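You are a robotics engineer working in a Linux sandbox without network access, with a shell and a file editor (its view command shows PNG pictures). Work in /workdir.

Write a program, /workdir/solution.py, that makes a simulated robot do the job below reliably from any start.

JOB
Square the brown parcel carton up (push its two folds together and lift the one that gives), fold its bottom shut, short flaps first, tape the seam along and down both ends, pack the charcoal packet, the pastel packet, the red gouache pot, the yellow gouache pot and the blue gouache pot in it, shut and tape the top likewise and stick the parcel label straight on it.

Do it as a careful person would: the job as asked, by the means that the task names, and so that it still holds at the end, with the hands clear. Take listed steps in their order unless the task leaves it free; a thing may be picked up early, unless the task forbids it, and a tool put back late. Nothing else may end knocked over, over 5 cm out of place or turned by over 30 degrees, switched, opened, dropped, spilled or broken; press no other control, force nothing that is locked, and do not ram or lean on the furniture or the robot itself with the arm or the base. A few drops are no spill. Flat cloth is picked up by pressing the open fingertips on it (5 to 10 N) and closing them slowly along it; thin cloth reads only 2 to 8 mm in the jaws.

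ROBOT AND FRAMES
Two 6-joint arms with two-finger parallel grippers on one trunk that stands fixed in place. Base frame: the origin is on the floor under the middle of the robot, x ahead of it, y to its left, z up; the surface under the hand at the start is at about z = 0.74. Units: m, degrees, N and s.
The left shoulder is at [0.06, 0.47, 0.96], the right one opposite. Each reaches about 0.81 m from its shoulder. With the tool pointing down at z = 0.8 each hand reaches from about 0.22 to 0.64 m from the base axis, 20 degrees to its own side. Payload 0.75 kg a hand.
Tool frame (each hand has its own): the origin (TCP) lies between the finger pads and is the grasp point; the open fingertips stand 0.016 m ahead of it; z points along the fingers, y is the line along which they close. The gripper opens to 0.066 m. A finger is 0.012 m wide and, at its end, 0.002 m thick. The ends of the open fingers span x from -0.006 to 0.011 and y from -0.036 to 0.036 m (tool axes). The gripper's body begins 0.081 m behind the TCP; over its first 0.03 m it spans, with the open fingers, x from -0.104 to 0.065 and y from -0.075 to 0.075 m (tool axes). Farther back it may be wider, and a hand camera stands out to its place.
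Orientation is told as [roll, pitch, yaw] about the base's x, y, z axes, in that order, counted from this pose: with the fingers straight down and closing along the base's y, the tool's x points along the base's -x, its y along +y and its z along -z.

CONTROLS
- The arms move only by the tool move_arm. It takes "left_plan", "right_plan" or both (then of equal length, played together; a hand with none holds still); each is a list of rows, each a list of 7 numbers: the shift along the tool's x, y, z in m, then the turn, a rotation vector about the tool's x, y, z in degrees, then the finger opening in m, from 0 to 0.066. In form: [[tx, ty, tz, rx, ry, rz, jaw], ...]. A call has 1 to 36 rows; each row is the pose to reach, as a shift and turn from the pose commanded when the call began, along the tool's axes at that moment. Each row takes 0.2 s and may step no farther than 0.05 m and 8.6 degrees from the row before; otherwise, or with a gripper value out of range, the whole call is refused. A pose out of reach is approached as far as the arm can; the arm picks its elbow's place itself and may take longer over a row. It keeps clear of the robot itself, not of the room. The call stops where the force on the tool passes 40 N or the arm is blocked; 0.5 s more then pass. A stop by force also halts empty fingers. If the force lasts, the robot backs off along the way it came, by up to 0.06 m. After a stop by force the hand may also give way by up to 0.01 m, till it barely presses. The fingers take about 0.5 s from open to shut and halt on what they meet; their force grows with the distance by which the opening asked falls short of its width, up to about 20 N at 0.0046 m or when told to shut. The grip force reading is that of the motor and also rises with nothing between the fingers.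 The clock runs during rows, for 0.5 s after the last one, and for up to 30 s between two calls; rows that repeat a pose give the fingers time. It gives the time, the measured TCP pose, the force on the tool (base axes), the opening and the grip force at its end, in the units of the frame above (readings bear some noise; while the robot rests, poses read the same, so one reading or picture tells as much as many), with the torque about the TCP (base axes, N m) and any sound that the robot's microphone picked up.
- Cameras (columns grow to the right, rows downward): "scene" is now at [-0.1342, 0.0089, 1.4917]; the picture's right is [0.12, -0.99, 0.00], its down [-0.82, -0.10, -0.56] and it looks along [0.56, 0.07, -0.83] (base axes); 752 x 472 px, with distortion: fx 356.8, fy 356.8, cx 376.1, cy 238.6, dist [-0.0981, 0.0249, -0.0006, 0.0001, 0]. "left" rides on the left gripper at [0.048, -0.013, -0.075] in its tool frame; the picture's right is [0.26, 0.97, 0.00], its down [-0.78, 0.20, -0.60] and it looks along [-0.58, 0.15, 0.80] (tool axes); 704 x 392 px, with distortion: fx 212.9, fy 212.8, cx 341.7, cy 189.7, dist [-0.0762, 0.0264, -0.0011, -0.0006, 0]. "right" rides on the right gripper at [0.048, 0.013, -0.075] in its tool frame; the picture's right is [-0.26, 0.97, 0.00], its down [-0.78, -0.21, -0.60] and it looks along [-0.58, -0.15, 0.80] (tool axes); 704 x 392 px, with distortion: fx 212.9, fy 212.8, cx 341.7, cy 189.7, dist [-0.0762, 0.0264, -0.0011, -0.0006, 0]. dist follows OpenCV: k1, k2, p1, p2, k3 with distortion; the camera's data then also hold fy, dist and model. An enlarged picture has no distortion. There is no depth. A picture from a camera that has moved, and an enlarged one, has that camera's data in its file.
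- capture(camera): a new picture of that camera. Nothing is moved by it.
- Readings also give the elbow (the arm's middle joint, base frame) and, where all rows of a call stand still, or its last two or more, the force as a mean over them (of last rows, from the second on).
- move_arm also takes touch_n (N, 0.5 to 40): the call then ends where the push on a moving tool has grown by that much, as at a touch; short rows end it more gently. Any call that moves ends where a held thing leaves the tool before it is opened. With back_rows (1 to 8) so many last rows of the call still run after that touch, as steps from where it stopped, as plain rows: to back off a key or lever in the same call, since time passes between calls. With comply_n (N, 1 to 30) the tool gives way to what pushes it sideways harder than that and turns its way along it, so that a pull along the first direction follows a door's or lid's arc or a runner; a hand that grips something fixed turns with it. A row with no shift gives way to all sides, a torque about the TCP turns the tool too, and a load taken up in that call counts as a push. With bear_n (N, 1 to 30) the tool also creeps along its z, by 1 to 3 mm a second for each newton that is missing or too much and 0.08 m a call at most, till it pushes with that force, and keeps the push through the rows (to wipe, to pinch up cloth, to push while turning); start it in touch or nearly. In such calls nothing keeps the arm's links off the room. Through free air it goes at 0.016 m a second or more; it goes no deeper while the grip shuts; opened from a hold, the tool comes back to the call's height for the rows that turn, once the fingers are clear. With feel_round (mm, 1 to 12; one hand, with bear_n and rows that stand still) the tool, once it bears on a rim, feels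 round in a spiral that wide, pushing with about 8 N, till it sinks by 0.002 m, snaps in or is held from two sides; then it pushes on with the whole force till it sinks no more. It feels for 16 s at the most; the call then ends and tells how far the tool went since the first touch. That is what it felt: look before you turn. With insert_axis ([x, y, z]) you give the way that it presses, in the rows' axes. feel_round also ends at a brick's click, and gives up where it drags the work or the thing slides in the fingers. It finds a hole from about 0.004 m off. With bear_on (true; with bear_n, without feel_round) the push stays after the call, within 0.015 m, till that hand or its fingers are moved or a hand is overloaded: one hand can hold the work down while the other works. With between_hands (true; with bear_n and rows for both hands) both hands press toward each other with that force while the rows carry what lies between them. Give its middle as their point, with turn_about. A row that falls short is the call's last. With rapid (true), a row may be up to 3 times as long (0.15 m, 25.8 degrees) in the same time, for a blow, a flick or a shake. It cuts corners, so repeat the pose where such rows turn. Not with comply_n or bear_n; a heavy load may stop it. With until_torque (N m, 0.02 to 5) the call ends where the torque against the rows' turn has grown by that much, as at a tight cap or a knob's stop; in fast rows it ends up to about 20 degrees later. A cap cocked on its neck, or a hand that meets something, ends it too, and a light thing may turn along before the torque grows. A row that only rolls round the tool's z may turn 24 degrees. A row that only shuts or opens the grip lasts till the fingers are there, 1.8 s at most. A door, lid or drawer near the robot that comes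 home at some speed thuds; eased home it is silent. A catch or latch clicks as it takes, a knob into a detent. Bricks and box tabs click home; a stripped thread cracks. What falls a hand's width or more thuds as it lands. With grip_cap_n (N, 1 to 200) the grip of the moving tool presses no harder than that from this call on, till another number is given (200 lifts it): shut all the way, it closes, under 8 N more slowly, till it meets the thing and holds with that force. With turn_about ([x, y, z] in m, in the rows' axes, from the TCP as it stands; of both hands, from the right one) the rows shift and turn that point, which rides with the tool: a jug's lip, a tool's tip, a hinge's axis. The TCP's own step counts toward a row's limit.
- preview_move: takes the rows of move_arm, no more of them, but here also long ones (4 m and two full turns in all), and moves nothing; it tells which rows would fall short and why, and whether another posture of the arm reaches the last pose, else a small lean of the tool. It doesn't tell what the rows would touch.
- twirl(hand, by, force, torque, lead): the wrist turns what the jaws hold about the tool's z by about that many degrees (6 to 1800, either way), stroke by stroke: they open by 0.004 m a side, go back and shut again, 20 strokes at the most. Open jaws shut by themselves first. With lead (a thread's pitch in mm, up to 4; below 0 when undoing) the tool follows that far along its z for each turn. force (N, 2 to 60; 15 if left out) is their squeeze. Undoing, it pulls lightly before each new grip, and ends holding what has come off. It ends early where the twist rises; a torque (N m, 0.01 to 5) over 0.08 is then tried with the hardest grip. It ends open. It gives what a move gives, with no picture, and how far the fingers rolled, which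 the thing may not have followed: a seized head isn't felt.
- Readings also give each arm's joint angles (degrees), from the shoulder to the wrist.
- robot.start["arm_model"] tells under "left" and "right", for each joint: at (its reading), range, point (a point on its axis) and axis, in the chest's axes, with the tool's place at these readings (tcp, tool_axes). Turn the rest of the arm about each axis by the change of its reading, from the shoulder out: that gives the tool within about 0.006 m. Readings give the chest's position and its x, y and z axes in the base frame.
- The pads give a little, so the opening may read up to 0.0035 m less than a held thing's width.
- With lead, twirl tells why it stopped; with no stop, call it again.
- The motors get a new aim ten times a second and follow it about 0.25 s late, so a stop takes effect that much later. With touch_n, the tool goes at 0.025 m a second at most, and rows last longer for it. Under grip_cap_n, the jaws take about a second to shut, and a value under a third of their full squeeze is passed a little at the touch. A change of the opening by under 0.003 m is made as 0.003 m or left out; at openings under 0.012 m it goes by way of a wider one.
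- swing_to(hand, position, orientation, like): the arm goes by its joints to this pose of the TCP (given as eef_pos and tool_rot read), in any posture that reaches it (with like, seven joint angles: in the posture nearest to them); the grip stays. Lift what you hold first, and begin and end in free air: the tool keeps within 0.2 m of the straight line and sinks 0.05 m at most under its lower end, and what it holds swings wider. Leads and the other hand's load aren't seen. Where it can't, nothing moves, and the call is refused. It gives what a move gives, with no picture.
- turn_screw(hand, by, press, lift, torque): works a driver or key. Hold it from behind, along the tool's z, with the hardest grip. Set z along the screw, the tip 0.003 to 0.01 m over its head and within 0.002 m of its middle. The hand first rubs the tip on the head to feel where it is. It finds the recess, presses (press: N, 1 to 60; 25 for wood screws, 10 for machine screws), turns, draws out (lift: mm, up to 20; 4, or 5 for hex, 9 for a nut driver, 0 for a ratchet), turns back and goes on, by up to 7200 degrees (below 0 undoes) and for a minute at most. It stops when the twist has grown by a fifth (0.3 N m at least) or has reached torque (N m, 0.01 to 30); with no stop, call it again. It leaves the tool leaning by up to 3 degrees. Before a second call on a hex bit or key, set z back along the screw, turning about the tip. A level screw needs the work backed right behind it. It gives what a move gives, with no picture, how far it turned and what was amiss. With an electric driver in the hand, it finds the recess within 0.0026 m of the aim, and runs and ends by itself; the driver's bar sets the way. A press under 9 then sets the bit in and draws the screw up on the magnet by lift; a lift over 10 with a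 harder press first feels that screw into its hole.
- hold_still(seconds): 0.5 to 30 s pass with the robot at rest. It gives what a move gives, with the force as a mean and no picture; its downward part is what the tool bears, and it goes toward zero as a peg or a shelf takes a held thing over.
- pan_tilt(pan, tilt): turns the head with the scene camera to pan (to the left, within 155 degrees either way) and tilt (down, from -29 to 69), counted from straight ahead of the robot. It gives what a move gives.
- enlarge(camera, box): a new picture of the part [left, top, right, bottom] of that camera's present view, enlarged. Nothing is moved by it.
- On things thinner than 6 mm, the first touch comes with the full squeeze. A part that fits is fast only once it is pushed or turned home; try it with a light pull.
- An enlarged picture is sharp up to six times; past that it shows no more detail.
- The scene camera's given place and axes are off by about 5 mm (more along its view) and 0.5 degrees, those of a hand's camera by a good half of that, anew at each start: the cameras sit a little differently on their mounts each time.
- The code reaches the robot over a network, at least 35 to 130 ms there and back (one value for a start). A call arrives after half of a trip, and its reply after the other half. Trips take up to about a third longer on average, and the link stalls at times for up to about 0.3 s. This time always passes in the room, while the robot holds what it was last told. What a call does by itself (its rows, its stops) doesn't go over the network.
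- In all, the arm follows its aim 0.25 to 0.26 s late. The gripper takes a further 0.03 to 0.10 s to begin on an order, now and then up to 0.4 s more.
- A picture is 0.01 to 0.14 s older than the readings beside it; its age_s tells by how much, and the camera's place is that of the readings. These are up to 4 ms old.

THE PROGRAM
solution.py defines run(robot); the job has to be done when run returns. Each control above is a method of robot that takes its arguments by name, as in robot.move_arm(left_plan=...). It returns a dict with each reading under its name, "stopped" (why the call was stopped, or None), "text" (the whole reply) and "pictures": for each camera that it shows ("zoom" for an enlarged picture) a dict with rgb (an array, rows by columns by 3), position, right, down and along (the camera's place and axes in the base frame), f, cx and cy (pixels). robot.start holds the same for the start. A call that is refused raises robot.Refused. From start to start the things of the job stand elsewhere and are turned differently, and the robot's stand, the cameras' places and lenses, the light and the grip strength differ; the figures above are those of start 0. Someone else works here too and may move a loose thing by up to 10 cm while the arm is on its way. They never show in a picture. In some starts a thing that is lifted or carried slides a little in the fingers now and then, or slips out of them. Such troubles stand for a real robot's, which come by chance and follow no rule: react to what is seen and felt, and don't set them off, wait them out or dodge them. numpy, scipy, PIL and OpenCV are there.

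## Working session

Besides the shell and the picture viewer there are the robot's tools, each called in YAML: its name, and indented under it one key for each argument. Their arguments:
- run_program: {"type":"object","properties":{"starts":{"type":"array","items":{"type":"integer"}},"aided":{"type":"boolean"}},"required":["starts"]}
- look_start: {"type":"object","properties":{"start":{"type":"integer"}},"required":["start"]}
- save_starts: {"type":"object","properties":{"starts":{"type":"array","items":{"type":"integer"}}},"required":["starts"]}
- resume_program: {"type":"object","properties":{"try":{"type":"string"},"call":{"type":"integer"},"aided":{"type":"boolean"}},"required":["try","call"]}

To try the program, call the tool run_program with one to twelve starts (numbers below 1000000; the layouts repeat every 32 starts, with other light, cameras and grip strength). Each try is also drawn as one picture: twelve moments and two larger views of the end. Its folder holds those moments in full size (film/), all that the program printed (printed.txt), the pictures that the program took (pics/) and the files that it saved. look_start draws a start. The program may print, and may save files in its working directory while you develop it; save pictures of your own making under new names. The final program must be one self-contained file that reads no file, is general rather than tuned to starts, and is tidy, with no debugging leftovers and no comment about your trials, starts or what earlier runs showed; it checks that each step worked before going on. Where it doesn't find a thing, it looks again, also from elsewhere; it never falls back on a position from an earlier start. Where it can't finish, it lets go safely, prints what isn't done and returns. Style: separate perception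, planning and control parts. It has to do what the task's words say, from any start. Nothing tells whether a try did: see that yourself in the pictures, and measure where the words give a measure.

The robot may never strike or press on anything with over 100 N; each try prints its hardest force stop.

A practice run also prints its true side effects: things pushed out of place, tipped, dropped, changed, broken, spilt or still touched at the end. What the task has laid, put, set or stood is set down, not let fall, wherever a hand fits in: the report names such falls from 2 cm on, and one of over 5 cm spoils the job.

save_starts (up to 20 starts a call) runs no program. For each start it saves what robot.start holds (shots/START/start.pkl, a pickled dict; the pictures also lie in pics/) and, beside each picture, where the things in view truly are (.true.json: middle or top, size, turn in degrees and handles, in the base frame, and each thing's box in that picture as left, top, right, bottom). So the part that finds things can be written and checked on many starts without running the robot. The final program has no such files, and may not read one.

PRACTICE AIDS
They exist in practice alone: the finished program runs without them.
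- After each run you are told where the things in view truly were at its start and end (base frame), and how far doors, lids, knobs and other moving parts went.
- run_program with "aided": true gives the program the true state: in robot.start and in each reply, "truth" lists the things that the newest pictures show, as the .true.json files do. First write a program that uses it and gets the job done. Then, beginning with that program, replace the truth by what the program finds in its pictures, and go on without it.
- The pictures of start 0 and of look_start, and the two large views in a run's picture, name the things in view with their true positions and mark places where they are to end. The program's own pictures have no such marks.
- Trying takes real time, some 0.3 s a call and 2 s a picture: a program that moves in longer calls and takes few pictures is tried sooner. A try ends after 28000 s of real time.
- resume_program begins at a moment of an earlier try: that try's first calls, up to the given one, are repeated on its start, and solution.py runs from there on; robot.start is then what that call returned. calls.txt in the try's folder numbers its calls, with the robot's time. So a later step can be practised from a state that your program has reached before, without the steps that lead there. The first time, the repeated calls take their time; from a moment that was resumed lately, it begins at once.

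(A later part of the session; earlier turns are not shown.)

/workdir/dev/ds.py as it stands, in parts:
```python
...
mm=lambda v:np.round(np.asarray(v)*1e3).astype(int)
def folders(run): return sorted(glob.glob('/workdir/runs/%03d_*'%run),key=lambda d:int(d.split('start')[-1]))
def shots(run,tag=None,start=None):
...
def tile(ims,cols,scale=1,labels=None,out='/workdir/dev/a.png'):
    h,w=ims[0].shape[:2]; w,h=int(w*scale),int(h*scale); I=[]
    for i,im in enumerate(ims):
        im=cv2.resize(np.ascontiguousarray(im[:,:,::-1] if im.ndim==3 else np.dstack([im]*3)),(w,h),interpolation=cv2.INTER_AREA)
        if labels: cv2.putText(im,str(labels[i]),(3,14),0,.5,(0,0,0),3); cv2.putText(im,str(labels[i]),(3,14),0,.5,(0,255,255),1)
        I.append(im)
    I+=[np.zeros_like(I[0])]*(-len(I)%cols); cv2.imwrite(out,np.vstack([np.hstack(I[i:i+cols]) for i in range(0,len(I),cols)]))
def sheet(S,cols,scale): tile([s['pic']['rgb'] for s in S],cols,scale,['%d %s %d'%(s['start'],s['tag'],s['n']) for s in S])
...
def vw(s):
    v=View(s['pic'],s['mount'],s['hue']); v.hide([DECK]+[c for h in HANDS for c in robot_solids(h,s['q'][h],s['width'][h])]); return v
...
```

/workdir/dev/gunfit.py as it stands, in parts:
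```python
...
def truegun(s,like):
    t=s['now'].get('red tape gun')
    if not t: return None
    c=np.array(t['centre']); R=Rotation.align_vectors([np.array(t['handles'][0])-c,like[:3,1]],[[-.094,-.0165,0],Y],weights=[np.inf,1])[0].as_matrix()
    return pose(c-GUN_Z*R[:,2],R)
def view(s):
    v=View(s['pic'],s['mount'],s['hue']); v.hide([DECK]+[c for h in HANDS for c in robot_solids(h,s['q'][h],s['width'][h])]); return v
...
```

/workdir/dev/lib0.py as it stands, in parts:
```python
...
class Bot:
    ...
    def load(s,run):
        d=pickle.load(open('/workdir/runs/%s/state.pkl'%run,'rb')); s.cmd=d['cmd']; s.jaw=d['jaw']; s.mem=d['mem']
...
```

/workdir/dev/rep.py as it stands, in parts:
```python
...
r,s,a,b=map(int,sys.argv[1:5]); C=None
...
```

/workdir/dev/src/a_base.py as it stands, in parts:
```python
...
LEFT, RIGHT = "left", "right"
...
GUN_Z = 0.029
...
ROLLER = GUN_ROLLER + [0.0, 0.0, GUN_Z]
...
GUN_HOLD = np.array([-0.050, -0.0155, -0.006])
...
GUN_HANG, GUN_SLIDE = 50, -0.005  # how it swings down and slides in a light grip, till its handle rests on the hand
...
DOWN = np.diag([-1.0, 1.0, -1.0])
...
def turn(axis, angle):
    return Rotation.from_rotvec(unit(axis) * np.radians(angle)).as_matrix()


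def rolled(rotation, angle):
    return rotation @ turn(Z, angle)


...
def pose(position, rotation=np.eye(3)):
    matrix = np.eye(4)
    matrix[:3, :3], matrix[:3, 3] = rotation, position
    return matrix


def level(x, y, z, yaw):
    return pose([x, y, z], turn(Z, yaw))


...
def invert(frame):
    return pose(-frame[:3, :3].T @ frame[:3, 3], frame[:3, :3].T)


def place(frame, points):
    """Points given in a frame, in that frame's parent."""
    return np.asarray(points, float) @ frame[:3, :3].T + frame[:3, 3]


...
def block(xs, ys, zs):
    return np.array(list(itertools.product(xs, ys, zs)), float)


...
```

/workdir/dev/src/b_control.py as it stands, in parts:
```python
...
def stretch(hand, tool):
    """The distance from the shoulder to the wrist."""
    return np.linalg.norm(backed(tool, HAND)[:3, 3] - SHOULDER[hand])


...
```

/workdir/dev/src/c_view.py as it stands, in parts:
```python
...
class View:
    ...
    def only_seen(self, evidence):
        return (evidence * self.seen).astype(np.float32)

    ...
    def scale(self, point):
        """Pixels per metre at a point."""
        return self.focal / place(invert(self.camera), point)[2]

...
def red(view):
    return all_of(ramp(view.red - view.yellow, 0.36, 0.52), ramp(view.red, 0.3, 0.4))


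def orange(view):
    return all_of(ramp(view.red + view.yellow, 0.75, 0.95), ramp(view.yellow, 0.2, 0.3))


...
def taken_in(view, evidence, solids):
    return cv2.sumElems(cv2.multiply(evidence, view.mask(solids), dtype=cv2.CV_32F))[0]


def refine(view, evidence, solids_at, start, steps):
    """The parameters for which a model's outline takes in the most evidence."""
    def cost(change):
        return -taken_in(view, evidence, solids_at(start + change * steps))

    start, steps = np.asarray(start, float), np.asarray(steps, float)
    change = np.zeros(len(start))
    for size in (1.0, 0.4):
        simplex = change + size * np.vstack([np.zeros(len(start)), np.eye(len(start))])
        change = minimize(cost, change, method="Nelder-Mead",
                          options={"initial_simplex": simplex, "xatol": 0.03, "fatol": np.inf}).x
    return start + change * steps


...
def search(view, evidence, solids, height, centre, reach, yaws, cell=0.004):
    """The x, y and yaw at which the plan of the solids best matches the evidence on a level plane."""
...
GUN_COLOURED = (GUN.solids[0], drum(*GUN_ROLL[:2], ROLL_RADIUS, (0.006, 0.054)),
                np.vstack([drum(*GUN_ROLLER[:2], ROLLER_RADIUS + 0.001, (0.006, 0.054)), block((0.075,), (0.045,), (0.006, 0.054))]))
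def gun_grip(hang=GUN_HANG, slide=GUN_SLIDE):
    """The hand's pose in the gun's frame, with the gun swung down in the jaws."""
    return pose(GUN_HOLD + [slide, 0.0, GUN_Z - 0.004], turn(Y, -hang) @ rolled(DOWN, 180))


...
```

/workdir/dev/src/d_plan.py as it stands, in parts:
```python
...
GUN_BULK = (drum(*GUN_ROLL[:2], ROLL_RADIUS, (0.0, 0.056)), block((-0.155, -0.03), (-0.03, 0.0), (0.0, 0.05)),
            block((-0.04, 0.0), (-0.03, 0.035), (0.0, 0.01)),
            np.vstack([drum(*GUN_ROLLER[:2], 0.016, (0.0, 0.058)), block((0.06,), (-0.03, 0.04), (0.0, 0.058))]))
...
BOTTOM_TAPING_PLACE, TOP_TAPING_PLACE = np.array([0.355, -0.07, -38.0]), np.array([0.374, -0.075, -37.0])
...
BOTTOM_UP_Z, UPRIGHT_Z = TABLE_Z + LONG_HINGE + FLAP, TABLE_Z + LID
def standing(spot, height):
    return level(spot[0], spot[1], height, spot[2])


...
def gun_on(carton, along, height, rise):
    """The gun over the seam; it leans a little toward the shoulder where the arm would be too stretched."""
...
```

View /workdir/dev/a.png

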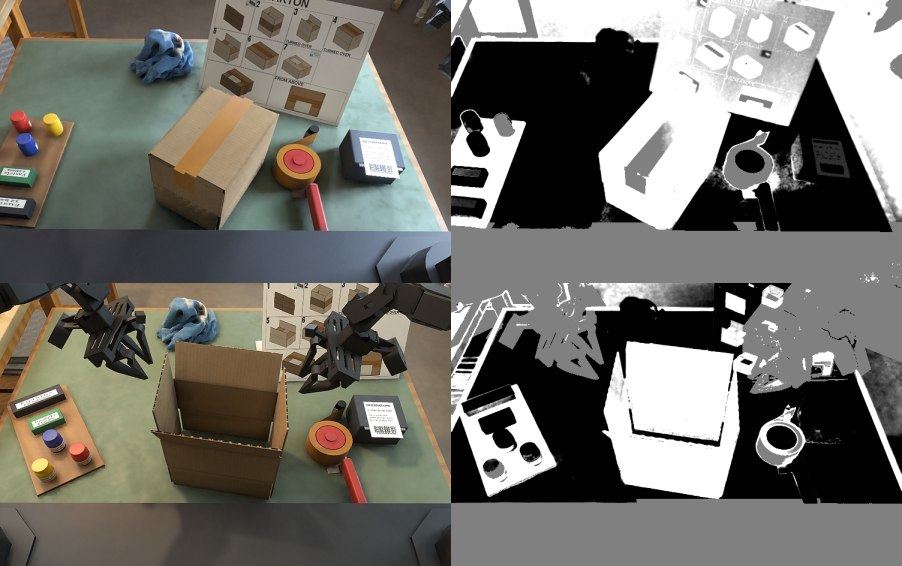

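```bash
cd /workdir; for s in 6 8; do echo "## $s"; sed -n '/astride/,/== s5/p' runs/066_start$s/out.txt | grep -E "depth|tape [0-3]|TROUBLE" | sed -E 's/^([0-9.]+ )+   tape/tape/' | cut -c1-110 | head -42; done
```

```text
## 6
223 100 17 121 > 138 -18 -8 111 e 10 -3 b 366 -81 -36 depth 38 rips 0 aside 0
237 8 0 97 > 9 -9 11 98 e 1 14 b 366 -81 -36 depth 12 rips 2 aside 0
252 -122 1 85 > -116 7 11 86 e 2 14 b 365 -82 -37 depth 11 rips 3 aside 0
278 -95 -26 38 > -154 -33 -59 58 e -8 -4 b 366 -82 -37 depth 42 rips 0 aside 0
tape 1 ######...
tape 2 #########
tape 3 ...
303 92 20 123 > 137 -6 -10 112 e 14 -7 b 366 -82 -37 depth 45 rips 1 aside 12
318 8 -3 97 > 130 -12 6 70 e 42 11 b 365 -82 -37 depth 15 rips 0 aside 0
341 -99 -28 39 > -152 -35 -58 56 e -8 -4 b 366 -82 -37 depth 38 rips 0 aside 12
tape 1 ######...
tape 2 #########
tape 3 ...
358 8 -8 97 > -5 6 11 102 e -3 12 b 366 -82 -37 depth 20 rips 4 aside 12
377 -108 -32 41 > -147 -22 -54 52 e -10 -4 b 366 -82 -37 depth 28 rips 2 aside -12
tape 1 ########.
tape 2 #########
tape 3 ..#
394 8 -7 97 > -4 0 11 101 e -2 13 b 366 -82 -37 depth 19 rips 4 aside 12
411 -116 -36 43 > -141 -12 -52 50 e -11 -4 b 366 -82 -37 depth 19 rips 2 aside -12
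tape 1 #########
tape 2 #########
tape 3 ..#
433 -112 -34 42 > -140 -5 -53 50 e -10 -4 b 366 -82 -37 depth 24 rips 2 aside -12
tape 1 #########
tape 2 #########
tape 3 ..#
tape 1 #########
tape 2 #########
tape 3 ..#
tape 0 ...
  !! TROUBLE 457 the tape has not taken all along
498 97 18 122 > 138 -7 -9 112 e 12 -4 b 360 -73 -35 depth 40 rips 1 aside 0
521 -106 -31 41 > -143 -27 -60 55 e -9 -3 b 358 -73 -35 depth 31 rips 1 aside 0
tape 1 #########
tape 2 #########
tape 3 ..#
548 -96 -27 39 > -143 -4 -58 54 e -8 -4 b 359 -73 -35 depth 41 rips 2 aside 0
tape 1 #########
tape 2 #########
tape 3 ..#
571 -106 -31 41 > -140 -8 -55 52 e -9 -5 b 359 -73 -35 depth 31 rips 3 aside 0
## 8
188 98 18 122 > 134 9 -12 113 e 15 -8 b 346 -93 -30 depth 39 rips 2 aside 0
210 8 -37 97 > 148 6 -57 75 e 59 -10 b 323 -90 -33 depth 51 rips 1 aside 0
224 -122 6 85 > -118 14 7 91 e -8 10 b 325 -97 -33 depth 6 rips 0 aside 0
240 -128 -43 46 > -142 9 -60 54 e -9 0 b 337 -105 -33 depth 8 rips 2 aside 0
tape 1 ........#
tape 2 ..###....
tape 3 ..#
261 8 -11 97 > 0 18 11 102 e 0 13 b 337 -104 -33 depth 23 rips 0 aside 0
278 -122 -10 85 > -134 16 2 91 e -3 6 b 337 -104 -33 depth 24 rips 0 aside 12
295 -117 -37 43 > -141 11 -46 51 e -10 -4 b 338 -105 -33 depth 18 rips 4 aside 0
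tape 1 ........#
tape 2 ..###....
tape 3 ###
315 8 -14 97 > -4 29 11 103 e -2 17 b 337 -105 -33 depth 26 rips 0 aside 12
331 -122 -10 85 > -136 -3 -1 91 e -4 4 b 337 -105 -33 depth 24 rips 0 aside -12
tape 1 .........
tape 2 ..###....
tape 3 ###
352 8 -12 97 > 1 5 10 102 e -4 16 b 334 -102 -33 depth 24 rips 0 aside -12
368 -122 -9 85 > -132 6 3 92 e -4 7 b 334 -102 -33 depth 23 rips 0 aside 0
tape 1 ........#
tape 2 ..###....
tape 3 ###
387 8 -13 97 > 3 16 10 102 e -2 16 b 333 -102 -33 depth 25 rips 0 aside 0
404 -122 -11 85 > -131 20 3 91 e -5 8 b 333 -102 -33 depth 25 rips 0 aside 12
tape 1 ........#
tape 2 ..###....
tape 3 .##
tape 1 ##......#
tape 2 ####...#.
tape 3 ###
tape 0 ###
  !! TROUBLE 429 the tape has not taken all along
475 8 2 97 > 13 2 10 97 e 1 13 b 356 -82 -35 depth 10 rips 4 aside 0
490 -122 1 85 > -115 4 12 86 e 2 13 b 353 -83 -34 depth 11 rips 3 aside 0
tape 1 #########
tape 2 #########
tape 3 ###
tape 1 #########
tape 2 #########
tape 3 ###
tape 0 ###
```

```bash
cd /workdir; sed -n '/short l/,/^210/p' runs/066_start8/out.txt | head -24 | cut -c1-150; cat dev/rep.py; grep -n "def gunrep" -A12 dev/overlay.py | cut -c1-220; python3 dev/rep.py 66 8 170 200 | cut -c1-150
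```

```text
[131] short l p[350  98 897] e[ -6 -11   6] w40 | r p[ 333 -101  898] e[-1  9  7] w40
   gun at [ 343 -292  740] y1 rest [ 345 -295  740] y0 red tape gun [ 336 -292  769] y-1.0 t0
   seen Carton [342  -1] -98 [-27. -25.] 1.0 0.96 | true [336  -1 876] y-99
   seen Carton [343  -1] -97 [-27. -25.] 0.91 0.96 | true [336  -1 876] y-99
144 carry 0 gap -9 give 11 hold z -23 rest 12 wallz 876 F 23 -29
145 carry 4 gap -6 give 9 hold z -23 rest 10 wallz 877 F 19 -16
   seen Carton [359 -77] -39 [-27. -24.] 0.99 0.95 | true in [353 -80 921] y-39.0
   seen Carton [359 -78] -39 [-26. -24.] 0.99 0.96 | true [352 -79 876] y-39
[157] long l p[369 -22 948] e[ 6  1 15] w51 | r p[ 358 -119  946] e[ 0  4 13] w42
   T bb=90 bt=0 fb=90 lb=95 rb=95
[160] astride l p[320 -37 949] e[ 7 -1 18] w51 | r p[ 451 -407 1139] e[ 0  1 -1] w41
   T bb=90 bt=-3 fb=83 lb=95 lt=0 rb=94
   seen Carton [356 -87] -30 [90. 90.] 0.88 0.98 | true in [351 -91 921] y-31.0
[168] lifted r p[ 382 -307  947] e[1 0 1] w22 q[  27    4  107    0   69 -154]
   gun 45.0 3 0.92 0.81 roller err [10  8 -3]
   gun 45.0 3 0.93 0.75 roller err [ 9  9 -2]
188 98 18 122 > 134 9 -12 113 e 15 -8 b 346 -93 -30 depth 39 rips 2 aside 0
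   gun 47.0 3 0.91 0.67 roller err [10 14  5]
210 8 -37 97 > 148 6 -57 75 e 59 -10 b 323 -90 -33 depth 51 rips 1 aside 0
[673] short l p[376 141 823] e[ -2 -18  16] w41 | r p[346 -43 823] e[ 3 14 15] w40
   gun at [ 344 -292  740] y1 rest [ 345 -295  740] y0 red tape gun [ 337 -292  769] y-1.0 t0
   seen Carton [360  50] -99 [-27. -25.] 1.0 0.94 | true in [356  48 748] y-99.0
   seen Carton [361  50] -99 [-27. -25.] 0.91 0.93 | true [356  50 792] y-99
688 carry 0 gap -9 give 9 hold z -5 rest 17 wallz 792 F 19 -26
"""rep.py run start from to: wanted / hand-measured / true roller per call (carton frame, height over lid)"""
from ds import *
import re
r,s,a,b=map(int,sys.argv[1:5]); C=None
d='/workdir/runs/%03d_start%d/'%(r,s); rows=pickle.load(open(d+'log.pkl','rb'))
o=[l for f in [d+'out.txt']+sorted(glob.glob('/workdir/runs/*_start%d/out.txt'%s))[::-1] for l in open(f) if l.startswith('cal')]
off=np.array([float(x) for x in re.findall(r'\[([^\]]*)\]',o[0])[3].split()])
for i,(n,name,kw,rp,w) in enumerate(rows[:-1]):
    T={t['name'].replace('brown parcel ',''):t for t in rp.get('truth',[])}
    if 'carton inside' in T: t=T['carton inside']; C=level(*t['top'][:2],.876 if t['top'][2]>.88 else .793,wrap(t['yaw']+45,180)-45)
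    if a<=n<=b and name=='move_arm' and 'red tape gun' in T:
        M=corrected(RIGHT,pose(rp['right_eef_pos'],Rotation.from_euler('xyz',rp['right_tool_rot'],degrees=True).as_matrix()@DOWN),np.delete(rp['right_joint angles'],2),off)
        t=T['red tape gun']; like=M@invert(gun_grip()); c=np.array(t['centre']); R=Rotation.align_vectors([np.array(t['handles'][0])-c,like[:3,1]],[[-.094,-.0165,0],Y],weights=[np.inf,1])[0].as_matrix()
        L=invert(C)@pose(c-GUN_Z*R[:,2],R); W=invert(C)@rows[i+1][4][RIGHT]@invert(gun_grip()); H=invert(C)@like
        ri=lambda L:round(np.degrees(np.arctan2(-L[2,0],L[0,0])))
        print(n,*mm(place(W,ROLLER)-LID*Z),ri(W),'|',*mm(place(H,ROLLER)-LID*Z),ri(H),'|',*mm(place(L,ROLLER)-LID*Z),ri(L),'b',*mm(C[:2,3]),round(yaw_of(C)),rp.get('heard') or '')
76:def gunrep(J,w):
77-    if DEV.dry: return
78-    C=trueframe(J.carton.frame); T=truegun(J.arms.measured(RIGHT)@invert(J.grip)); L=invert(C)@T if T is not None else np.eye(4); r=DEV.log[-1][3]
79-    return ' '.join(map(str,(DEV.n,*mm(w[:2]),int(w[2]),'>',*mm(place(L,ROLLER)-LID*Z),round(np.degrees(np.arctan2(-L[2,0],L[0,0]))),'e',*mm(J.roller_lag()@C[:3,:3])[::2],'b',*mm(C[:2,3]),round(yaw_of(C)))))
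80-def cal(J): c=J.eyes.calibration; print('cal',len(c.sightings),len(c.touches)//3,mm(c.mount[:3,3]),turn_vector(c.mount[:3,:3]).round(1),c.offset[LEFT].round(1),c.offset[RIGHT].round(1))
81-def tru(name):
82-    t=DEV.truth.get(name); return t and '%s %s y%s t%s'%(name,mm(t.get('centre',t.get('top'))),t.get('yaw'),t.get('tilt'))
83-def fr(F): return 'None' if F is None else '%s y%.0f'%(mm(F[:3,3]),yaw_of(F))
84-def dev_run(robot,main):
85-    sys.stdout=open('out.txt','w',buffering=1); DEV.dry=getattr(robot,'dry',False) is True; DEV.robot=robot
86-    try: main(robot)
87-    except Exception: print(' < '.join('%s:%d'%(f.name,f.lineno) for f in traceback.extract_tb(sys.exc_info()[2])[::-1][:7]),'\nERROR',repr(sys.exc_info()[1])[:300])
88-    finally:
171 167 24 -41 117 | 168 23 -41 117 | 176 8 -49 114 b 351 -91 -30 
173 150 24 -51 113 | 151 24 -55 114 | 160 8 -60 111 b 351 -91 -30 
174 146 24 -49 115 | 144 23 -53 115 | 152 4 -58 112 b 351 -91 -30 
175 140 24 -47 116 | 136 22 -51 116 | 145 7 -57 113 b 351 -91 -30 
176 135 24 -46 117 | 130 19 -50 117 | 139 3 -56 114 b 351 -91 -30 
177 130 24 -44 118 | 126 21 -47 118 | 135 5 -53 115 b 351 -91 -30 
178 125 24 -42 119 | 124 20 -45 118 | 133 6 -52 115 b 351 -91 -30 
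179 120 24 -40 120 | 123 19 -45 119 | 133 4 -53 115 b 351 -91 -30 
180 116 24 -39 121 | 122 19 -44 119 | 133 3 -53 115 b 351 -91 -30 
181 115 26 -38 121 | 121 20 -43 120 | 133 3 -53 115 b 349 -92 -30 
182 112 26 -37 122 | 120 20 -43 120 | 132 5 -53 115 b 349 -92 -30 
183 109 26 -36 123 | 118 20 -41 121 | 135 7 -55 114 b 348 -92 -30 
184 106 26 -35 123 | 118 20 -41 121 | 135 7 -55 114 b 348 -92 -30 
185 99 27 -32 125 | 115 22 -39 122 | 135 5 -55 114 b 347 -92 -30 
186 99 28 -18 125 | 115 22 -28 122 | 133 6 -44 115 b 346 -93 -30 rip
187 99 29 -3 124 | 115 22 -11 121 | 135 6 -28 114 b 346 -93 -30 
188 100 29 12 122 | 114 24 4 120 | 134 9 -12 113 b 346 -93 -30 rip
189 100 29 37 118 | 98 28 37 119 | 114 11 23 112 b 346 -93 -30 
190 120 28 32 100 | 117 27 33 100 | 132 10 27 96 b 346 -93 -30 
191 113 28 37 100 | 110 27 37 100 | 124 10 32 96 b 346 -93 -30 
193 113 21 20 100 | 110 20 27 100 | 125 3 21 95 b 346 -93 -30 
194 113 21 17 100 | 110 23 20 100 | 124 7 15 95 b 346 -93 -30 
195 113 21 13 100 | 110 22 18 100 | 125 5 13 95 b 346 -93 -30 
196 113 21 10 100 | 110 21 14 100 | 125 5 9 95 b 346 -93 -30 
197 113 21 6 100 | 110 22 12 100 | 126 5 7 95 b 346 -93 -30 
198 113 21 3 100 | 112 22 9 100 | 126 5 5 95 b 346 -93 -30 
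199 113 21 0 100 | 118 23 5 99 | 132 6 0 95 b 346 -93 -30 
200 113 21 -3 100 | 120 21 -1 99 | 134 7 -5 94 b 346 -93 -30 
```

```bash
cd /workdir; grep -E "tape [03]" runs/066_start6/out.txt | cut -c1-60 | tr '\n' '|'; echo; python3 dev/rep.py 66 6 395 412 | cut -c1-150; grep -E "gun [0-9]" runs/066_start6/out.txt | head -12 | tr '\n' '|'; cd dev; python3 - <<'EOF'
from ds import *
S=shots(66,None,6); print(sorted({s['tag'] for s in S}))
A=[s for s in S if s['tag'].startswith(('inspect','tape'))][-1:]+[s for s in S if s['tag']=='hand'][-1:]
sheet(A,2,.7)
EOF
```

```text
0.04 0.01 0.02    tape 3 ...|0.04 0.01 0.00    tape 3 ...|0.03 0.02 0.27    tape 3 ..#|0.03 0.01 0.27    tape 3 ..#|0.04 0.03 0.29    tape 3 ..#|0.02 0.04 0.25    tape 3 ..#|0.03 0.02 0.05    tape 0 ...|0.01 0.01 0.22    tape 3 ..#|0.01 0.01 0.25    tape 3 ..#|0.30 0.27 0.20    tape 3 ###|0.21 0.25 0.19    tape 3 ###|0.02 0.02 0.11    tape 0 ..#|0.30 0.24 0.24    tape 3 ###|0.29 0.22 0.25    tape 3 ###|0.22 0.21 0.20    tape 3 ###|0.03 0.02 0.07    tape 0 ..#|
395 12 40 54 96 | 11 39 56 96 | 1 2 41 99 b 366 -82 -37 
396 -183 27 11 34 | -184 25 10 36 | -179 -10 -20 41 b 366 -82 -37 snap
398 -166 34 -6 36 | -166 34 -9 37 | -160 -4 -35 41 b 366 -82 -37 
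399 -161 33 -4 35 | -160 31 -5 35 | -153 -10 -30 39 b 366 -82 -37 
400 -156 33 -2 34 | -156 31 -1 34 | -149 -8 -26 38 b 366 -82 -37 
401 -152 33 0 33 | -151 30 1 33 | -144 -9 -24 37 b 366 -82 -37 
402 -147 33 2 32 | -146 30 3 32 | -139 -9 -23 37 b 366 -82 -37 
403 -142 32 4 30 | -146 30 3 31 | -138 -9 -22 36 b 366 -82 -37 
404 -139 32 5 30 | -145 30 2 31 | -138 -10 -23 36 b 366 -82 -37 
405 -136 32 7 29 | -144 31 4 31 | -138 -10 -23 36 b 366 -82 -37 rip
406 -133 32 8 29 | -143 31 5 30 | -138 -10 -23 36 b 366 -82 -37 
407 -133 32 17 28 | -142 29 10 30 | -138 -11 -20 36 b 366 -82 -37 
408 -132 32 2 28 | -143 30 0 30 | -139 -10 -29 36 b 366 -82 -37 
409 -132 32 -13 29 | -143 31 -15 30 | -138 -12 -42 36 b 366 -82 -37 
410 -132 33 -25 29 | -143 32 -26 30 | -139 -11 -53 36 b 366 -82 -37 rip
411 -129 33 -23 43 | -139 31 -27 44 | -141 -12 -52 50 b 366 -82 -37 snap
412 -174 35 54 59 | -174 34 54 59 | -178 -8 29 63 b 366 -82 -37 
   gun 49.0 -2 0.98 0.76 roller err [-1  1  6]|   gun 49.0 -2 0.97 0.68 roller err [0 6 9]|   gun 48.0 -2 0.95 0.72 roller err [ 5 12  5]|   gun 47.0 -2 0.88 0.76 roller err [4 6 8]|   gun 45.0 -2 0.73 0.79 roller err [9 5 0]|   gun 46.0 -9 0.98 0.79 roller err [0 2 5]|   gun 47.0 -9 0.98 0.69 roller err [0 4 9]|   gun 45.0 -9 0.94 0.7 roller err [ 5 20  2]|   gun 41.0 -9 0.79 0.72 roller err [  9 -12   1]|   gun 44.0 -23 0.98 0.75 roller err [-4 -7  8]|   gun 45.0 -23 0.98 0.71 roller err [-5 -5 12]|   gun 40.0 -23 0.85 0.71 roller err [-1 -9 14]|['carton', 'hand', 'held_gun', 'inspect_tape', 'learn_table_hue', 'room', 'sight_fingertips', 'spot', 'tape']
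```

View /workdir/dev/a.png

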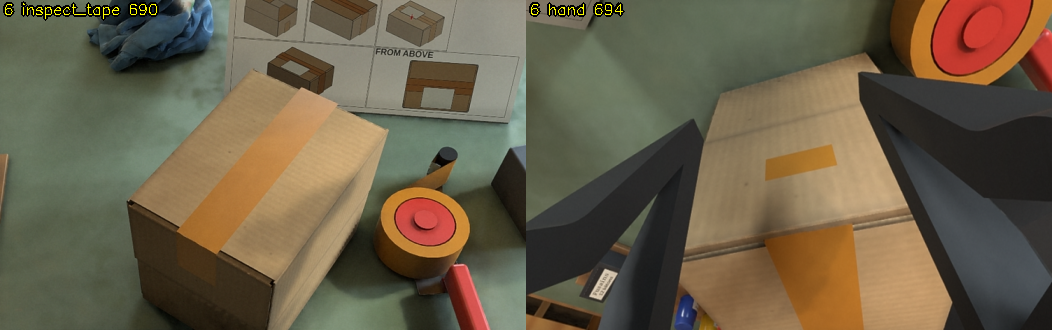

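```bash
cd /workdir; python3 dev/rep.py 66 6 284 305 | cut -c1-90 | awk 'NR%2==1 || NR>14'; echo; python3 dev/rep.py 66 6 483 499 | cut -c1-90 | awk 'NR%2==1 || NR>10'; echo; for s in 3 5 6 8 9 11 12 14; do echo -n "$s: "; python3 - <<EOF
import pickle
L=pickle.load(open('/workdir/runs/066_start$s/log.pkl','rb')); print(max(r[3].get('right_grip_force',0) for r in L),end=' ')
EOF
grep -E "depth" runs/066_start$s/out.txt | awk '$4>110{printf "[y%s z%s r%s e%s d%s rip%s a%s] ",$7,$8,$9,$11,$18,$20,$22}'; echo; done
```

```text
285 152 12 -40 113 | 155 10 -43 112 | 157 -11 -48 112 b 366 -82 -37 
287 144 13 -37 115 | 141 12 -38 115 | 143 -6 -44 115 b 366 -82 -37 
289 134 13 -33 117 | 136 13 -33 117 | 138 -5 -40 117 b 366 -82 -37 
291 126 14 -31 119 | 132 12 -31 118 | 138 -6 -41 117 b 366 -82 -37 
293 120 14 -29 120 | 128 12 -31 119 | 138 -6 -45 116 b 366 -82 -37 
295 115 15 -27 122 | 123 12 -28 120 | 138 -6 -46 115 b 366 -82 -37 
297 109 15 -24 123 | 117 14 -25 122 | 137 -3 -47 115 b 366 -82 -37 
299 103 16 -22 124 | 115 14 -25 122 | 138 -6 -50 114 b 366 -82 -37 rip
300 95 16 -20 126 | 112 13 -24 124 | 135 -6 -50 115 b 366 -82 -37 
301 95 16 -7 126 | 111 15 -13 124 | 137 -8 -41 115 b 366 -82 -37 
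302 95 16 8 125 | 110 15 1 123 | 136 -6 -26 114 b 366 -82 -37 
303 95 16 23 123 | 109 14 17 121 | 137 -6 -10 112 b 366 -82 -37 
304 94 16 49 119 | 93 18 49 119 | 112 -5 29 113 b 366 -82 -37 
305 116 15 44 100 | 113 16 44 100 | 131 -4 31 96 b 366 -82 -37 

483 143 22 -46 115 | 140 21 -51 115 | 148 0 -51 114 b 361 -72 -35 
485 133 22 -43 117 | 131 19 -47 117 | 140 -3 -47 116 b 361 -72 -35 
487 123 22 -39 119 | 128 19 -41 118 | 137 0 -41 117 b 361 -72 -35 
489 117 22 -37 120 | 124 18 -39 119 | 137 -3 -42 117 b 361 -72 -35 
491 110 22 -35 122 | 119 18 -37 121 | 137 -4 -45 116 b 361 -72 -35 
493 104 21 -33 123 | 113 16 -37 122 | 137 -5 -51 115 b 361 -72 -35 
494 101 21 -32 124 | 112 18 -35 122 | 138 -3 -51 115 b 361 -72 -35 
495 93 23 -29 125 | 109 19 -34 123 | 139 -4 -52 114 b 360 -73 -35 rip
496 93 23 -16 125 | 107 19 -20 124 | 137 -7 -39 115 b 360 -73 -35 
497 93 23 -1 124 | 106 20 -6 123 | 136 -8 -23 114 b 360 -73 -35 
498 94 23 14 122 | 105 19 9 121 | 138 -7 -9 112 b 360 -73 -35 
499 93 24 39 119 | 94 26 40 119 | 118 -3 29 113 b 360 -73 -36 

3: 33.5 [y14 z-1 r113 e11 d30 rip2 a0] [y-1 z4 r115 e7 d25 rip2 a0] 
5: 24.6 [y-9 z5 r114 e6 d29 rip0 a0] [y0 z0 r112 e9 d28 rip0 a12] [y-27 z-7 r111 e12 d33 rip0 a-12] [y-15 z-10 r112 e14 d33 rip0 a0] [y11 z-8 r112 e16 d32 rip3 a12] [y-24 z-8 r111 e10 d29 rip0 a0] [y-14 z5 r113 e7 d38 rip0 a12] [y-39 z6 r114 e9 d38 rip0 a-12] 
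6: 20.7 [y-18 z-8 r111 e10 d38 rip0 a0] [y-6 z-10 r112 e14 d45 rip1 a12] [y-7 z-9 r112 e12 d40 rip1 a0] [y-15 z21 r121 e0 d40 rip0 a0] [y0 z-8 r111 e10 d34 rip1 a12] 
8: 32.6 [y9 z-12 r113 e15 d39 rip2 a0] [y0 z7 r115 e5 d25 rip3 a0] 
9: 33.6 [y7 z3 r114 e9 d28 rip3 a0] [y3 z7 r115 e6 d25 rip3 a0] 
11: 33.6 [y0 z5 r115 e8 d31 rip2 a0] [y9 z-8 r112 e13 d29 rip2 a0] 
12: 33.7 [y-2 z6 r116 e5 d28 rip2 a0] [y-3 z6 r115 e5 d25 rip4 a0] 
14: 26.6 [y3 z3 r115 e5 d31 rip1 a0] 
```

```bash
cd /workdir/dev; cat gunfit.py | cut -c1-240; grep -n -E "def (truegun|trueframe|rollererr|keep)" -A7 overlay.py | cut -c1-240 | head -44; python3 - <<'EOF'
from ds import *
S=[s for s in shots(66,'held_gun',6)][5:9]+[s for s in shots(66,'held_gun',5)][5:7]
ims=[]
for s in S:
    v=vw(s); ims.append(s['pic']['rgb'][:,130:620].copy())
tile(ims,3,.7,[s['n'] for s in S]); print(S[0].keys())
EOF
```

```text
from ds import *
def truegun(s,like):
    t=s['now'].get('red tape gun')
    if not t: return None
    c=np.array(t['centre']); R=Rotation.align_vectors([np.array(t['handles'][0])-c,like[:3,1]],[[-.094,-.0165,0],Y],weights=[np.inf,1])[0].as_matrix()
    return pose(c-GUN_Z*R[:,2],R)
def view(s):
    v=View(s['pic'],s['mount'],s['hue']); v.hide([DECK]+[c for h in HANDS for c in robot_solids(h,s['q'][h],s['width'][h])]); return v
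if __name__=='__main__':
  for run in (61,59,54):
    for s in shots(run,'held_gun')[:8 if run==59 else 5]:
        v=view(s); T=s['tool'][RIGHT]; N=T@invert(gun_grip()); G=truegun(s,N)
        if G is None: continue
        out=[]
        def err(g): F=T@invert(gun_grip(*g)); return mm(place(invert(F),place(G,ROLLER))-ROLLER)
        ev=v.only_seen(np.maximum(red(v),orange(v)))
        f=refine(v,ev,lambda g:[place(T@invert(gun_grip(*g)),c) for c in GUN_COLOURED],[50,0],[5,.008]); out.append((f[0].round(),mm(f[1]),err(f)))
        f=refine(v,ev,lambda g:[place(T@invert(gun_grip(*g)),c) for c in GUN_COLOURED[:2]],[50,0],[5,.008]); out.append((f[0].round(),mm(f[1]),err(f)))
        f=refine(v,ev,lambda g:[place(T@invert(gun_grip(*g)),c) for c in GUN_COLOURED[:2]],[50],[5]); out.append((f[0].round(),err(f)))
        L=invert(G)@T; print(run,s['start'],s['n'],'nom',err([50,0]),'|',' | '.join(' '.join(map(str,o)) for o in out),'| true',mm(L[:3,3]-gun_grip()[:3,3]))
20:def keep(tag,pic,arms,**extra):
21-    DEV.shots.append(dict(tag=tag,n=DEV.n,pic={**pic,'rgb':cv2.imencode('.png',pic['rgb'])[1]},truth=copy.deepcopy(DEV.truth),now=copy.deepcopy(DEV.now),tool={h:arms.measured(h) for h in HANDS},width={h:arms.width(h) for h in HANDS},**ex
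22-import io
23-class _P(pickle.Pickler):
24-    def persistent_id(s,o):
25-        if o is DEV.robot: return '@robot'
26-        if isinstance(o,Thing): return '#'+o.name
27-        if isinstance(o,Stroke): return '$%d'%STROKES.index(o)
--
65:def truegun(like):
66-    t=DEV.now.get('red tape gun')
67-    if DEV.dry or not t: return None
68-    c=np.array(t['centre']); R=Rotation.align_vectors([np.array(t['handles'][0])-c,like[:3,1]],[[-.094,-.0165,0],Y],weights=[np.inf,1])[0].as_matrix()
69-    return pose(c-GUN_Z*R[:,2],R)
70:def rollererr(G):
71-    T=truegun(G); return None if T is None else mm(place(invert(G),place(T,ROLLER))-ROLLER)
72:def trueframe(like):
73-    T=DEV.now; t=T.get('carton inside')
74-    if not t: return like
75-    return level(*t['top'][:2],like[2,3],yaw_of(like)+wrap(t['yaw']-yaw_of(like),180))
76-def gunrep(J,w):
77-    if DEV.dry: return
78-    C=trueframe(J.carton.frame); T=truegun(J.arms.measured(RIGHT)@invert(J.grip)); L=invert(C)@T if T is not None else np.eye(4); r=DEV.log[-1][3]
79-    return ' '.join(map(str,(DEV.n,*mm(w[:2]),int(w[2]),'>',*mm(place(L,ROLLER)-LID*Z),round(np.degrees(np.arctan2(-L[2,0],L[0,0]))),'e',*mm(J.roller_lag()@C[:3,:3])[::2],'b',*mm(C[:2,3]),round(yaw_of(C)))))
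dict_keys(['tag', 'n', 'pic', 'truth', 'now', 'tool', 'width', 'mount', 'hue', 'q', 'start', 'run'])
```

View /workdir/dev/a.png

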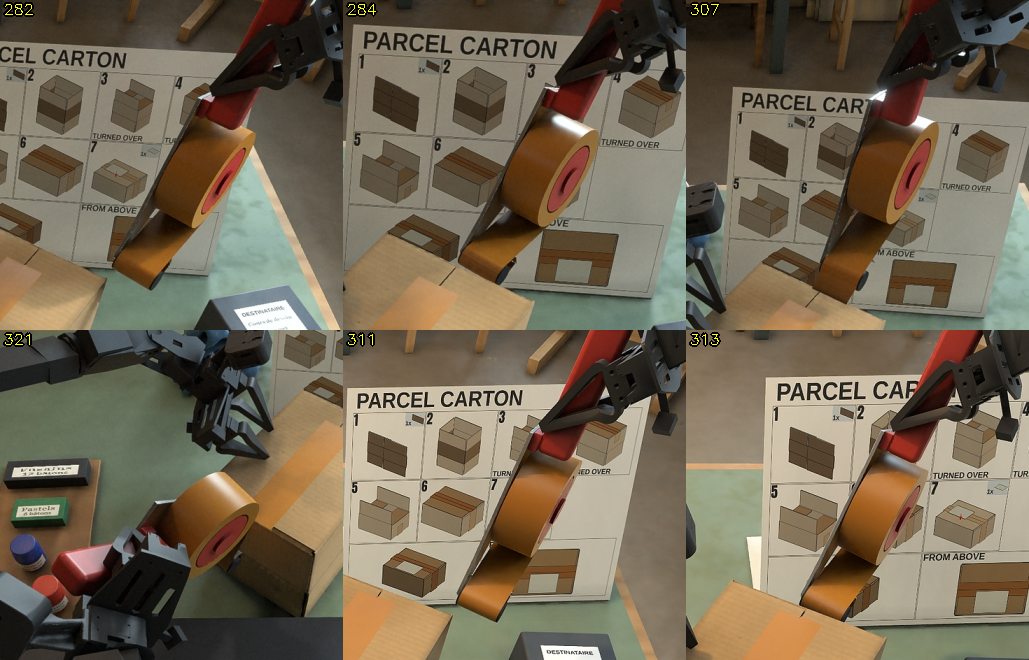

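```bash
cd /workdir/dev; cat > t_gun.py <<'EOF'
from gunfit import *
import re,multiprocessing as mp
def bias(run,st):
    E=[]
    for l in open('/workdir/runs/%03d_start%d/out.txt'%(run,st)):
        m=re.search(r'seen Carton \[\s*(-?\d+)\s+(-?\d+)\].*true (?:in )?\[\s*(-?\d+)\s+(-?\d+)',l)
        if m: a=np.array(m.groups(),float); E.append(a[:2]-a[2:])
    return np.r_[np.median(E,axis=0)/1e3,0]
SEAM=turn(Z,-37.5)
def grip6(g):
    return pose(GUN_HOLD+[g[1],g[5],GUN_Z-.004+g[2]],turn(Z,g[3])@turn(X,g[4])@turn(Y,-g[0])@rolled(DOWN,180))
NOM=np.array([GUN_HANG-3,GUN_SLIDE,0,0,0,0.])
def fit(v,ev,T,sig,K,solids=GUN_COLOURED):
    sig=np.array(sig,float); on=sig>0; px=v.scale(T[:3,3])**2*1e-6
    def full(c): g=NOM.copy(); g[on]+=c*sig[on]; return g
    def cost(c): return -taken_in(v,ev,[place(T@invert(grip6(full(c))),s) for s in solids])+K*px*(c@c)
    c=np.zeros(on.sum())
    for size in(1,.5,.3):
        c=minimize(cost,c,method='Nelder-Mead',options=dict(initial_simplex=c+size*np.vstack([np.zeros(len(c)),np.eye(len(c))]),xatol=.04,fatol=np.inf)).x
    return full(c)
V={'nom':None,'hang':([6,0,0,0,0,0],0),'h+s':([6,.012,0,0,0,0],0),'4':([6,.015,.005,3,0,0],40),'6':([6,.015,.005,3,3,.003],40),'6s':([6,.015,.005,3,3,.003],120)}
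def one(s):
    v=view(s); T=s['tool'][RIGHT]; G=truegun(s,T@invert(gun_grip()))
    if G is None: return None
    ev=v.only_seen(np.maximum(red(v),orange(v))); true=place(G,ROLLER)+s['bias']; out=[]
    for k,a in V.items():
        g=NOM if a is None else fit(v,ev,T,*a); out.append((place(T@invert(grip6(g)),ROLLER)-true)@SEAM*1e3)
    p=place(invert(standing(BOTTOM_TAPING_PLACE,0)),true); kind=0 if p[1]<-.06 else 1 if p[0]>.145 else 2 if p[0]>.06 else 3 if p[0]>-.06 else 4
    return s['start'],s['n'],kind,np.array(out),mm((invert(G)@T)[:3,3]-gun_grip()[:3,3])
if __name__=='__main__':
    S=[]
    for st,k in((5,3),(6,3),(8,3),(9,2),(12,3),(14,1),(3,2)):
        b=bias(66,st); X_=shots(66,'held_gun',st)[::k][:16]
        for s in X_: s['bias']=b
        S+=X_; print(st,mm(b),len(X_),end='; ')
    with mp.Pool(2) as p: R=[r for r in p.map(one,S) if r]
    pickle.dump(R,open('/tmp/gunR.pkl','wb')); print()
    for kind,name in enumerate('beyond farwall farlid midlid nearwall'.split()):
        E=np.array([r[3] for r in R if r[2]==kind])
        print(name,len(E),' '.join('%s %s±%s'%(k,E[:,i].mean(0).round().astype(int),E[:,i].std(0).round().astype(int)) for i,k in enumerate(V)).replace('  ',' '))
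EOF
python3 -c "
from ds import *
print(shots(66,'held_gun',6)[6]['now']['red tape gun'])"; time python3 t_gun.py
```

```text
{'name': 'red tape gun', 'centre': [0.581, -0.265, 0.996], 'size': [0.307, 0.125, 0.058], 'yaw': 136.0, 'tilt': 91, 'foot_top_z': [0.83, 1.161], 'handles': [[0.599, -0.284, 1.087]]}
5 [8 0 0] 10; 6 [1 3 0] 11; 8 [5 2 0] 10; 9 [4 4 0] 6; 12 [-1  3  0] 8; 14 [ 1 -2  0] 8; 3 [0 2 0] 6; 
beyond 26 nom [2 7 3]±[ 7 16 5] hang [3 0 2]±[8 4 5] h+s [ 2 1 -3]±[7 4 6] 4 [ 6 2 -6]±[5 5 4] 6 [ 7 2 -4]±[4 6 3] 6s [ 4 1 -3]±[5 6 4]
farwall 10 nom [-7 -3 5]±[6 4 7] hang [-7 -1 5]±[6 6 7] h+s [-10  0 -1]±[ 4 7 12] 4 [-9 0 -2]±[4 6 8] 6 [-7 -4 -4]±[4 7 8] 6s [-8 -3 -2]±[ 3 6 10]
farlid 8 nom [-6 1 4]±[ 7 11 3] hang [-5 0 4]±[7 4 3] h+s [-6 0 -2]±[8 4 8] 4 [ 1 3 -8]±[10 6 5] 6 [-1 -1 -5]±[8 5 4] 6s [-3 -1 -3]±[8 5 4]
midlid 5 nom [-3 6 0]±[4 6 1] hang [-2 4 1]±[4 3 1] h+s [ -4  7 -19]±[5 3 7] 4 [ -5  6 -17]±[9 3 5] 6 [ -7  1 -15]±[10 3 5] 6s [ -5  3 -13]±[7 3 3]
nearwall 10 nom [-2 10 1]±[ 5 12 6] hang [-2 -2 1]±[4 7 4] h+s [ 1 -2 -1]±[5 6 3] 4 [-11  2 -4]±[8 4 3] 6 [-12  5 -7]±[8 3 2] 6s [-6 4 -4]±[5 2 3]
real	1m27.733s
user	1m53.058s
sys	0m0.603s
```

```bash
cd /workdir; for s in 3 5 6 8 9 11 12 14; do echo "## $s"; grep -E -B3 -A2 "astride" runs/066_start$s/out.txt | grep -E "seen|fb=|ft=" | sed -E 's/ +/ /g; s/seen Carton//' | awk '{printf "%s ;", $0} NR%2==0{print ""}' | cut -c1-200 | head -0; grep -E -A2 "astride" runs/066_start$s/out.txt | grep -E "seen" | sed -E 's/ +/ /g; s/seen Carton//; s/\[90. 90.\]//' | tr '\n' ';'; echo; grep -E "depth" runs/066_start$s/out.txt | awk '{printf "%s,%s,%s ",$14,$15,$16}' | cut -c1-150; echo; done
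```

```text
## 3
  [360 -83] -33  0.85 0.96 | true in [363 -87 921] y-34.0;  [387 -71] -38  0.75 0.95 | true in [389 -74 748] y-37.0;
362,-89,-34 361,-89,-34 361,-89,-34 361,-89,-34 389,-74,-37 389,-74,-37 388,-75,-38 388,-75,-38 

## 5
  [ 331 -108] -16  0.87 0.98 | true in [ 325 -108 921] y-16.0;  [365 -79] -34  0.83 0.98 | true in [361 -80 921] y-35.0;  [375 -82] -37  0.8 0.96 | true in [370 -82 748] y-37.0;
361,-76,-31 361,-76,-31 363,-78,-30 363,-77,-30 363,-77,-30 363,-77,-30 363,-77,-30 363,-77,-30 364,-77,-30 363,-77,-30 363,-77,-30 376,-77,-31 376,-7

## 6
  [366 -80] -41  0.89 0.99 | true in [367 -87 921] y-41.0;  [364 -67] -34  0.9 0.98 | true [363 -70 876] y-35;  [359 -75] -39  0.9 0.98 | true [357 -80 876] y-39;
366,-81,-36 366,-81,-36 365,-82,-37 366,-82,-37 366,-82,-37 365,-82,-37 366,-82,-37 366,-82,-37 366,-82,-37 366,-82,-37 366,-82,-37 366,-82,-37 360,-7

## 8
  [356 -87] -30  0.88 0.98 | true in [351 -91 921] y-31.0;  [363 -78] -34  0.85 0.99 | true in [358 -81 921] y-35.0;  [383 -74] -36  0.79 0.97 | true in [379 -77 748] y-37.0;
346,-93,-30 323,-90,-33 325,-97,-33 337,-105,-33 337,-104,-33 337,-104,-33 338,-105,-33 337,-105,-33 337,-105,-33 334,-102,-33 334,-102,-33 333,-102,-

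## 9
  [357 -77] -32  0.85 0.97 | true in [354 -84 921] y-33.0;  [384 -72] -37  0.77 0.96 | true in [380 -77 748] y-38.0;
350,-86,-34 350,-86,-34 351,-86,-32 352,-86,-32 380,-78,-38 380,-78,-38 381,-79,-38 381,-79,-37 

## 11
  [372 -78] -38  0.82 0.98 | true in [365 -80 921] y-38.0;  [381 -74] -37  0.76 0.94 | true in [378 -76 748] y-38.0;
362,-80,-37 362,-80,-37 364,-80,-37 364,-81,-37 378,-76,-38 378,-76,-38 377,-75,-38 377,-75,-38 

## 12
  [345 -95] -31  0.89 0.98 | true in [347 -99 921] y-31.0;  [363 -76] -35  0.84 0.99 | true in [365 -80 921] y-36.0;  [381 -76] -37  0.78 0.97 | true in [382 -79 748] y-37.0;
340,-98,-28 340,-99,-28 340,-99,-28 334,-99,-30 334,-99,-30 334,-98,-30 363,-81,-36 364,-83,-36 364,-83,-36 382,-79,-37 382,-79,-37 383,-81,-37 383,-8

## 14
  [368 -81] -34  0.86 0.99 | true in [368 -82 921] y-33.0;
366,-83,-33 366,-83,-33 365,-85,-34 365,-85,-34 365,-85,-34 
```

```bash
cd /workdir/dev; cat > t_leaf.py <<'EOF'
from ds import *
import json
L=[]
for st in range(16):
    for f in glob.glob('/workdir/shots/%d/**/*scene*.true.json'%st,recursive=True):
        d=json.load(open(f)); d=d if isinstance(d,list) else d.get('things',d)
        for t in d:
            if 'leaflet' in t['name']: L.append((st,t))
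for r in (42,59,65,66):
    for d in folders(r):
        st=int(d.split('start')[-1])
        if st in [a for a,_ in L] or not os.path.exists(d+'/log.pkl'): continue
        for row in pickle.load(open(d+'/log.pkl','rb')):
            t=[t for t in row[3].get('truth',[]) if 'leaflet' in t['name']]
            if t: L.append((st,t[0])); break
print(L[0][1])
def dense(B): return np.vstack([(B[:,None]*w+B[None]*(1-w)).reshape(-1,3) for w in(.5,.25,.1)])
G=np.vstack(list(GUN_BULK)); H=np.vstack([block((-.03,.03),(-.075,.075),(-.2,-.081)),block((-.104,0),(-.025,.025),(-.12,-.081)),block((0,.075),(-.03,.03),(-.11,-.04))])
for spot,z in((BOTTOM_TAPING_PLACE,BOTTOM_UP_Z),(TOP_TAPING_PLACE,UPRIGHT_Z)):
  c=standing(spot,z)
  for rise in(117,125,135,145):
    F=gun_on(c,.168,-.036,rise); P=np.vstack([place(F,G),place(F@gun_grip(),H)]); gaps=[]
    for st,t in L:
        l=place(invert(level(*t['centre'],t['yaw'])),P); d=np.abs(l)-np.array(t['size'])/2
        gaps.append(np.where((d>0).any(1),np.linalg.norm(np.maximum(d,0),axis=1),d.max(1)).min())
    print(round(z,2),rise,'stretch',mm(stretch(RIGHT,F@gun_grip())),'lean',round(np.degrees(np.arcsin(F[2,2]))),'xmax',mm(P[:,0].max()),'gaps',*mm(sorted(gaps))[:9])
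print([(st,*mm(t['centre'][:2]),t['yaw']) for st,t in L].__repr__().replace('np.int64',''))
EOF
python3 t_leaf.py
```

```text
{'name': 'carton leaflet', 'centre': [0.718, -0.321, 0.873], 'size': [0.42, 0.193, 0.265], 'yaw': -86.0, 'tilt': 0, 'foot_top_z': [0.74, 1.005], 'box': [381, 58, 538, 185]}
0.88 117 stretch 560 lean 0 xmax 669 gaps -18 -14 -13 -11 -11 -8 -6 -6 -2
0.88 125 stretch 574 lean 0 xmax 696 gaps -26 -22 -20 -18 -17 -15 -13 -13 -13
0.88 135 stretch 574 lean -6 xmax 714 gaps -42 -42 -37 -36 -36 -32 -31 -26 -24
0.88 145 stretch 581 lean -12 xmax 732 gaps -76 -67 -49 -49 -49 -49 -49 -49 -49
0.79 117 stretch 555 lean 0 xmax 691 gaps -44 -39 -39 -36 -36 -33 -31 -31 -27
0.79 125 stretch 574 lean 0 xmax 718 gaps -63 -63 -56 -51 -49 -47 -44 -42 -39
0.79 135 stretch 574 lean -10 xmax 728 gaps -82 -82 -82 -82 -82 -78 -78 -74 -71
0.79 145 stretch 602 lean -12 xmax 756 gaps -96 -95 -95 -92 -91 -89 -86 -85 -82
[(3, (718), (-321), -86.0), (0, (710), (-302), -90.0), (1, (751), (-279), -79.0), (2, (732), (-359), -102.0), (5, (724), (-317), -88.0), (6, (712), (-257), -96.0), (7, (764), (-218), -81.0), (9, (748), (-285), -89.0), (10, (712), (-313), -95.0), (12, (762), (-253), -96.0), (13, (744), (-263), -104.0), (4, (722), (-283), -84.0), (8, (724), (-226), -105.0), (11, (697), (-292), -102.0), (14, (706), (-270), -110.0)]
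```

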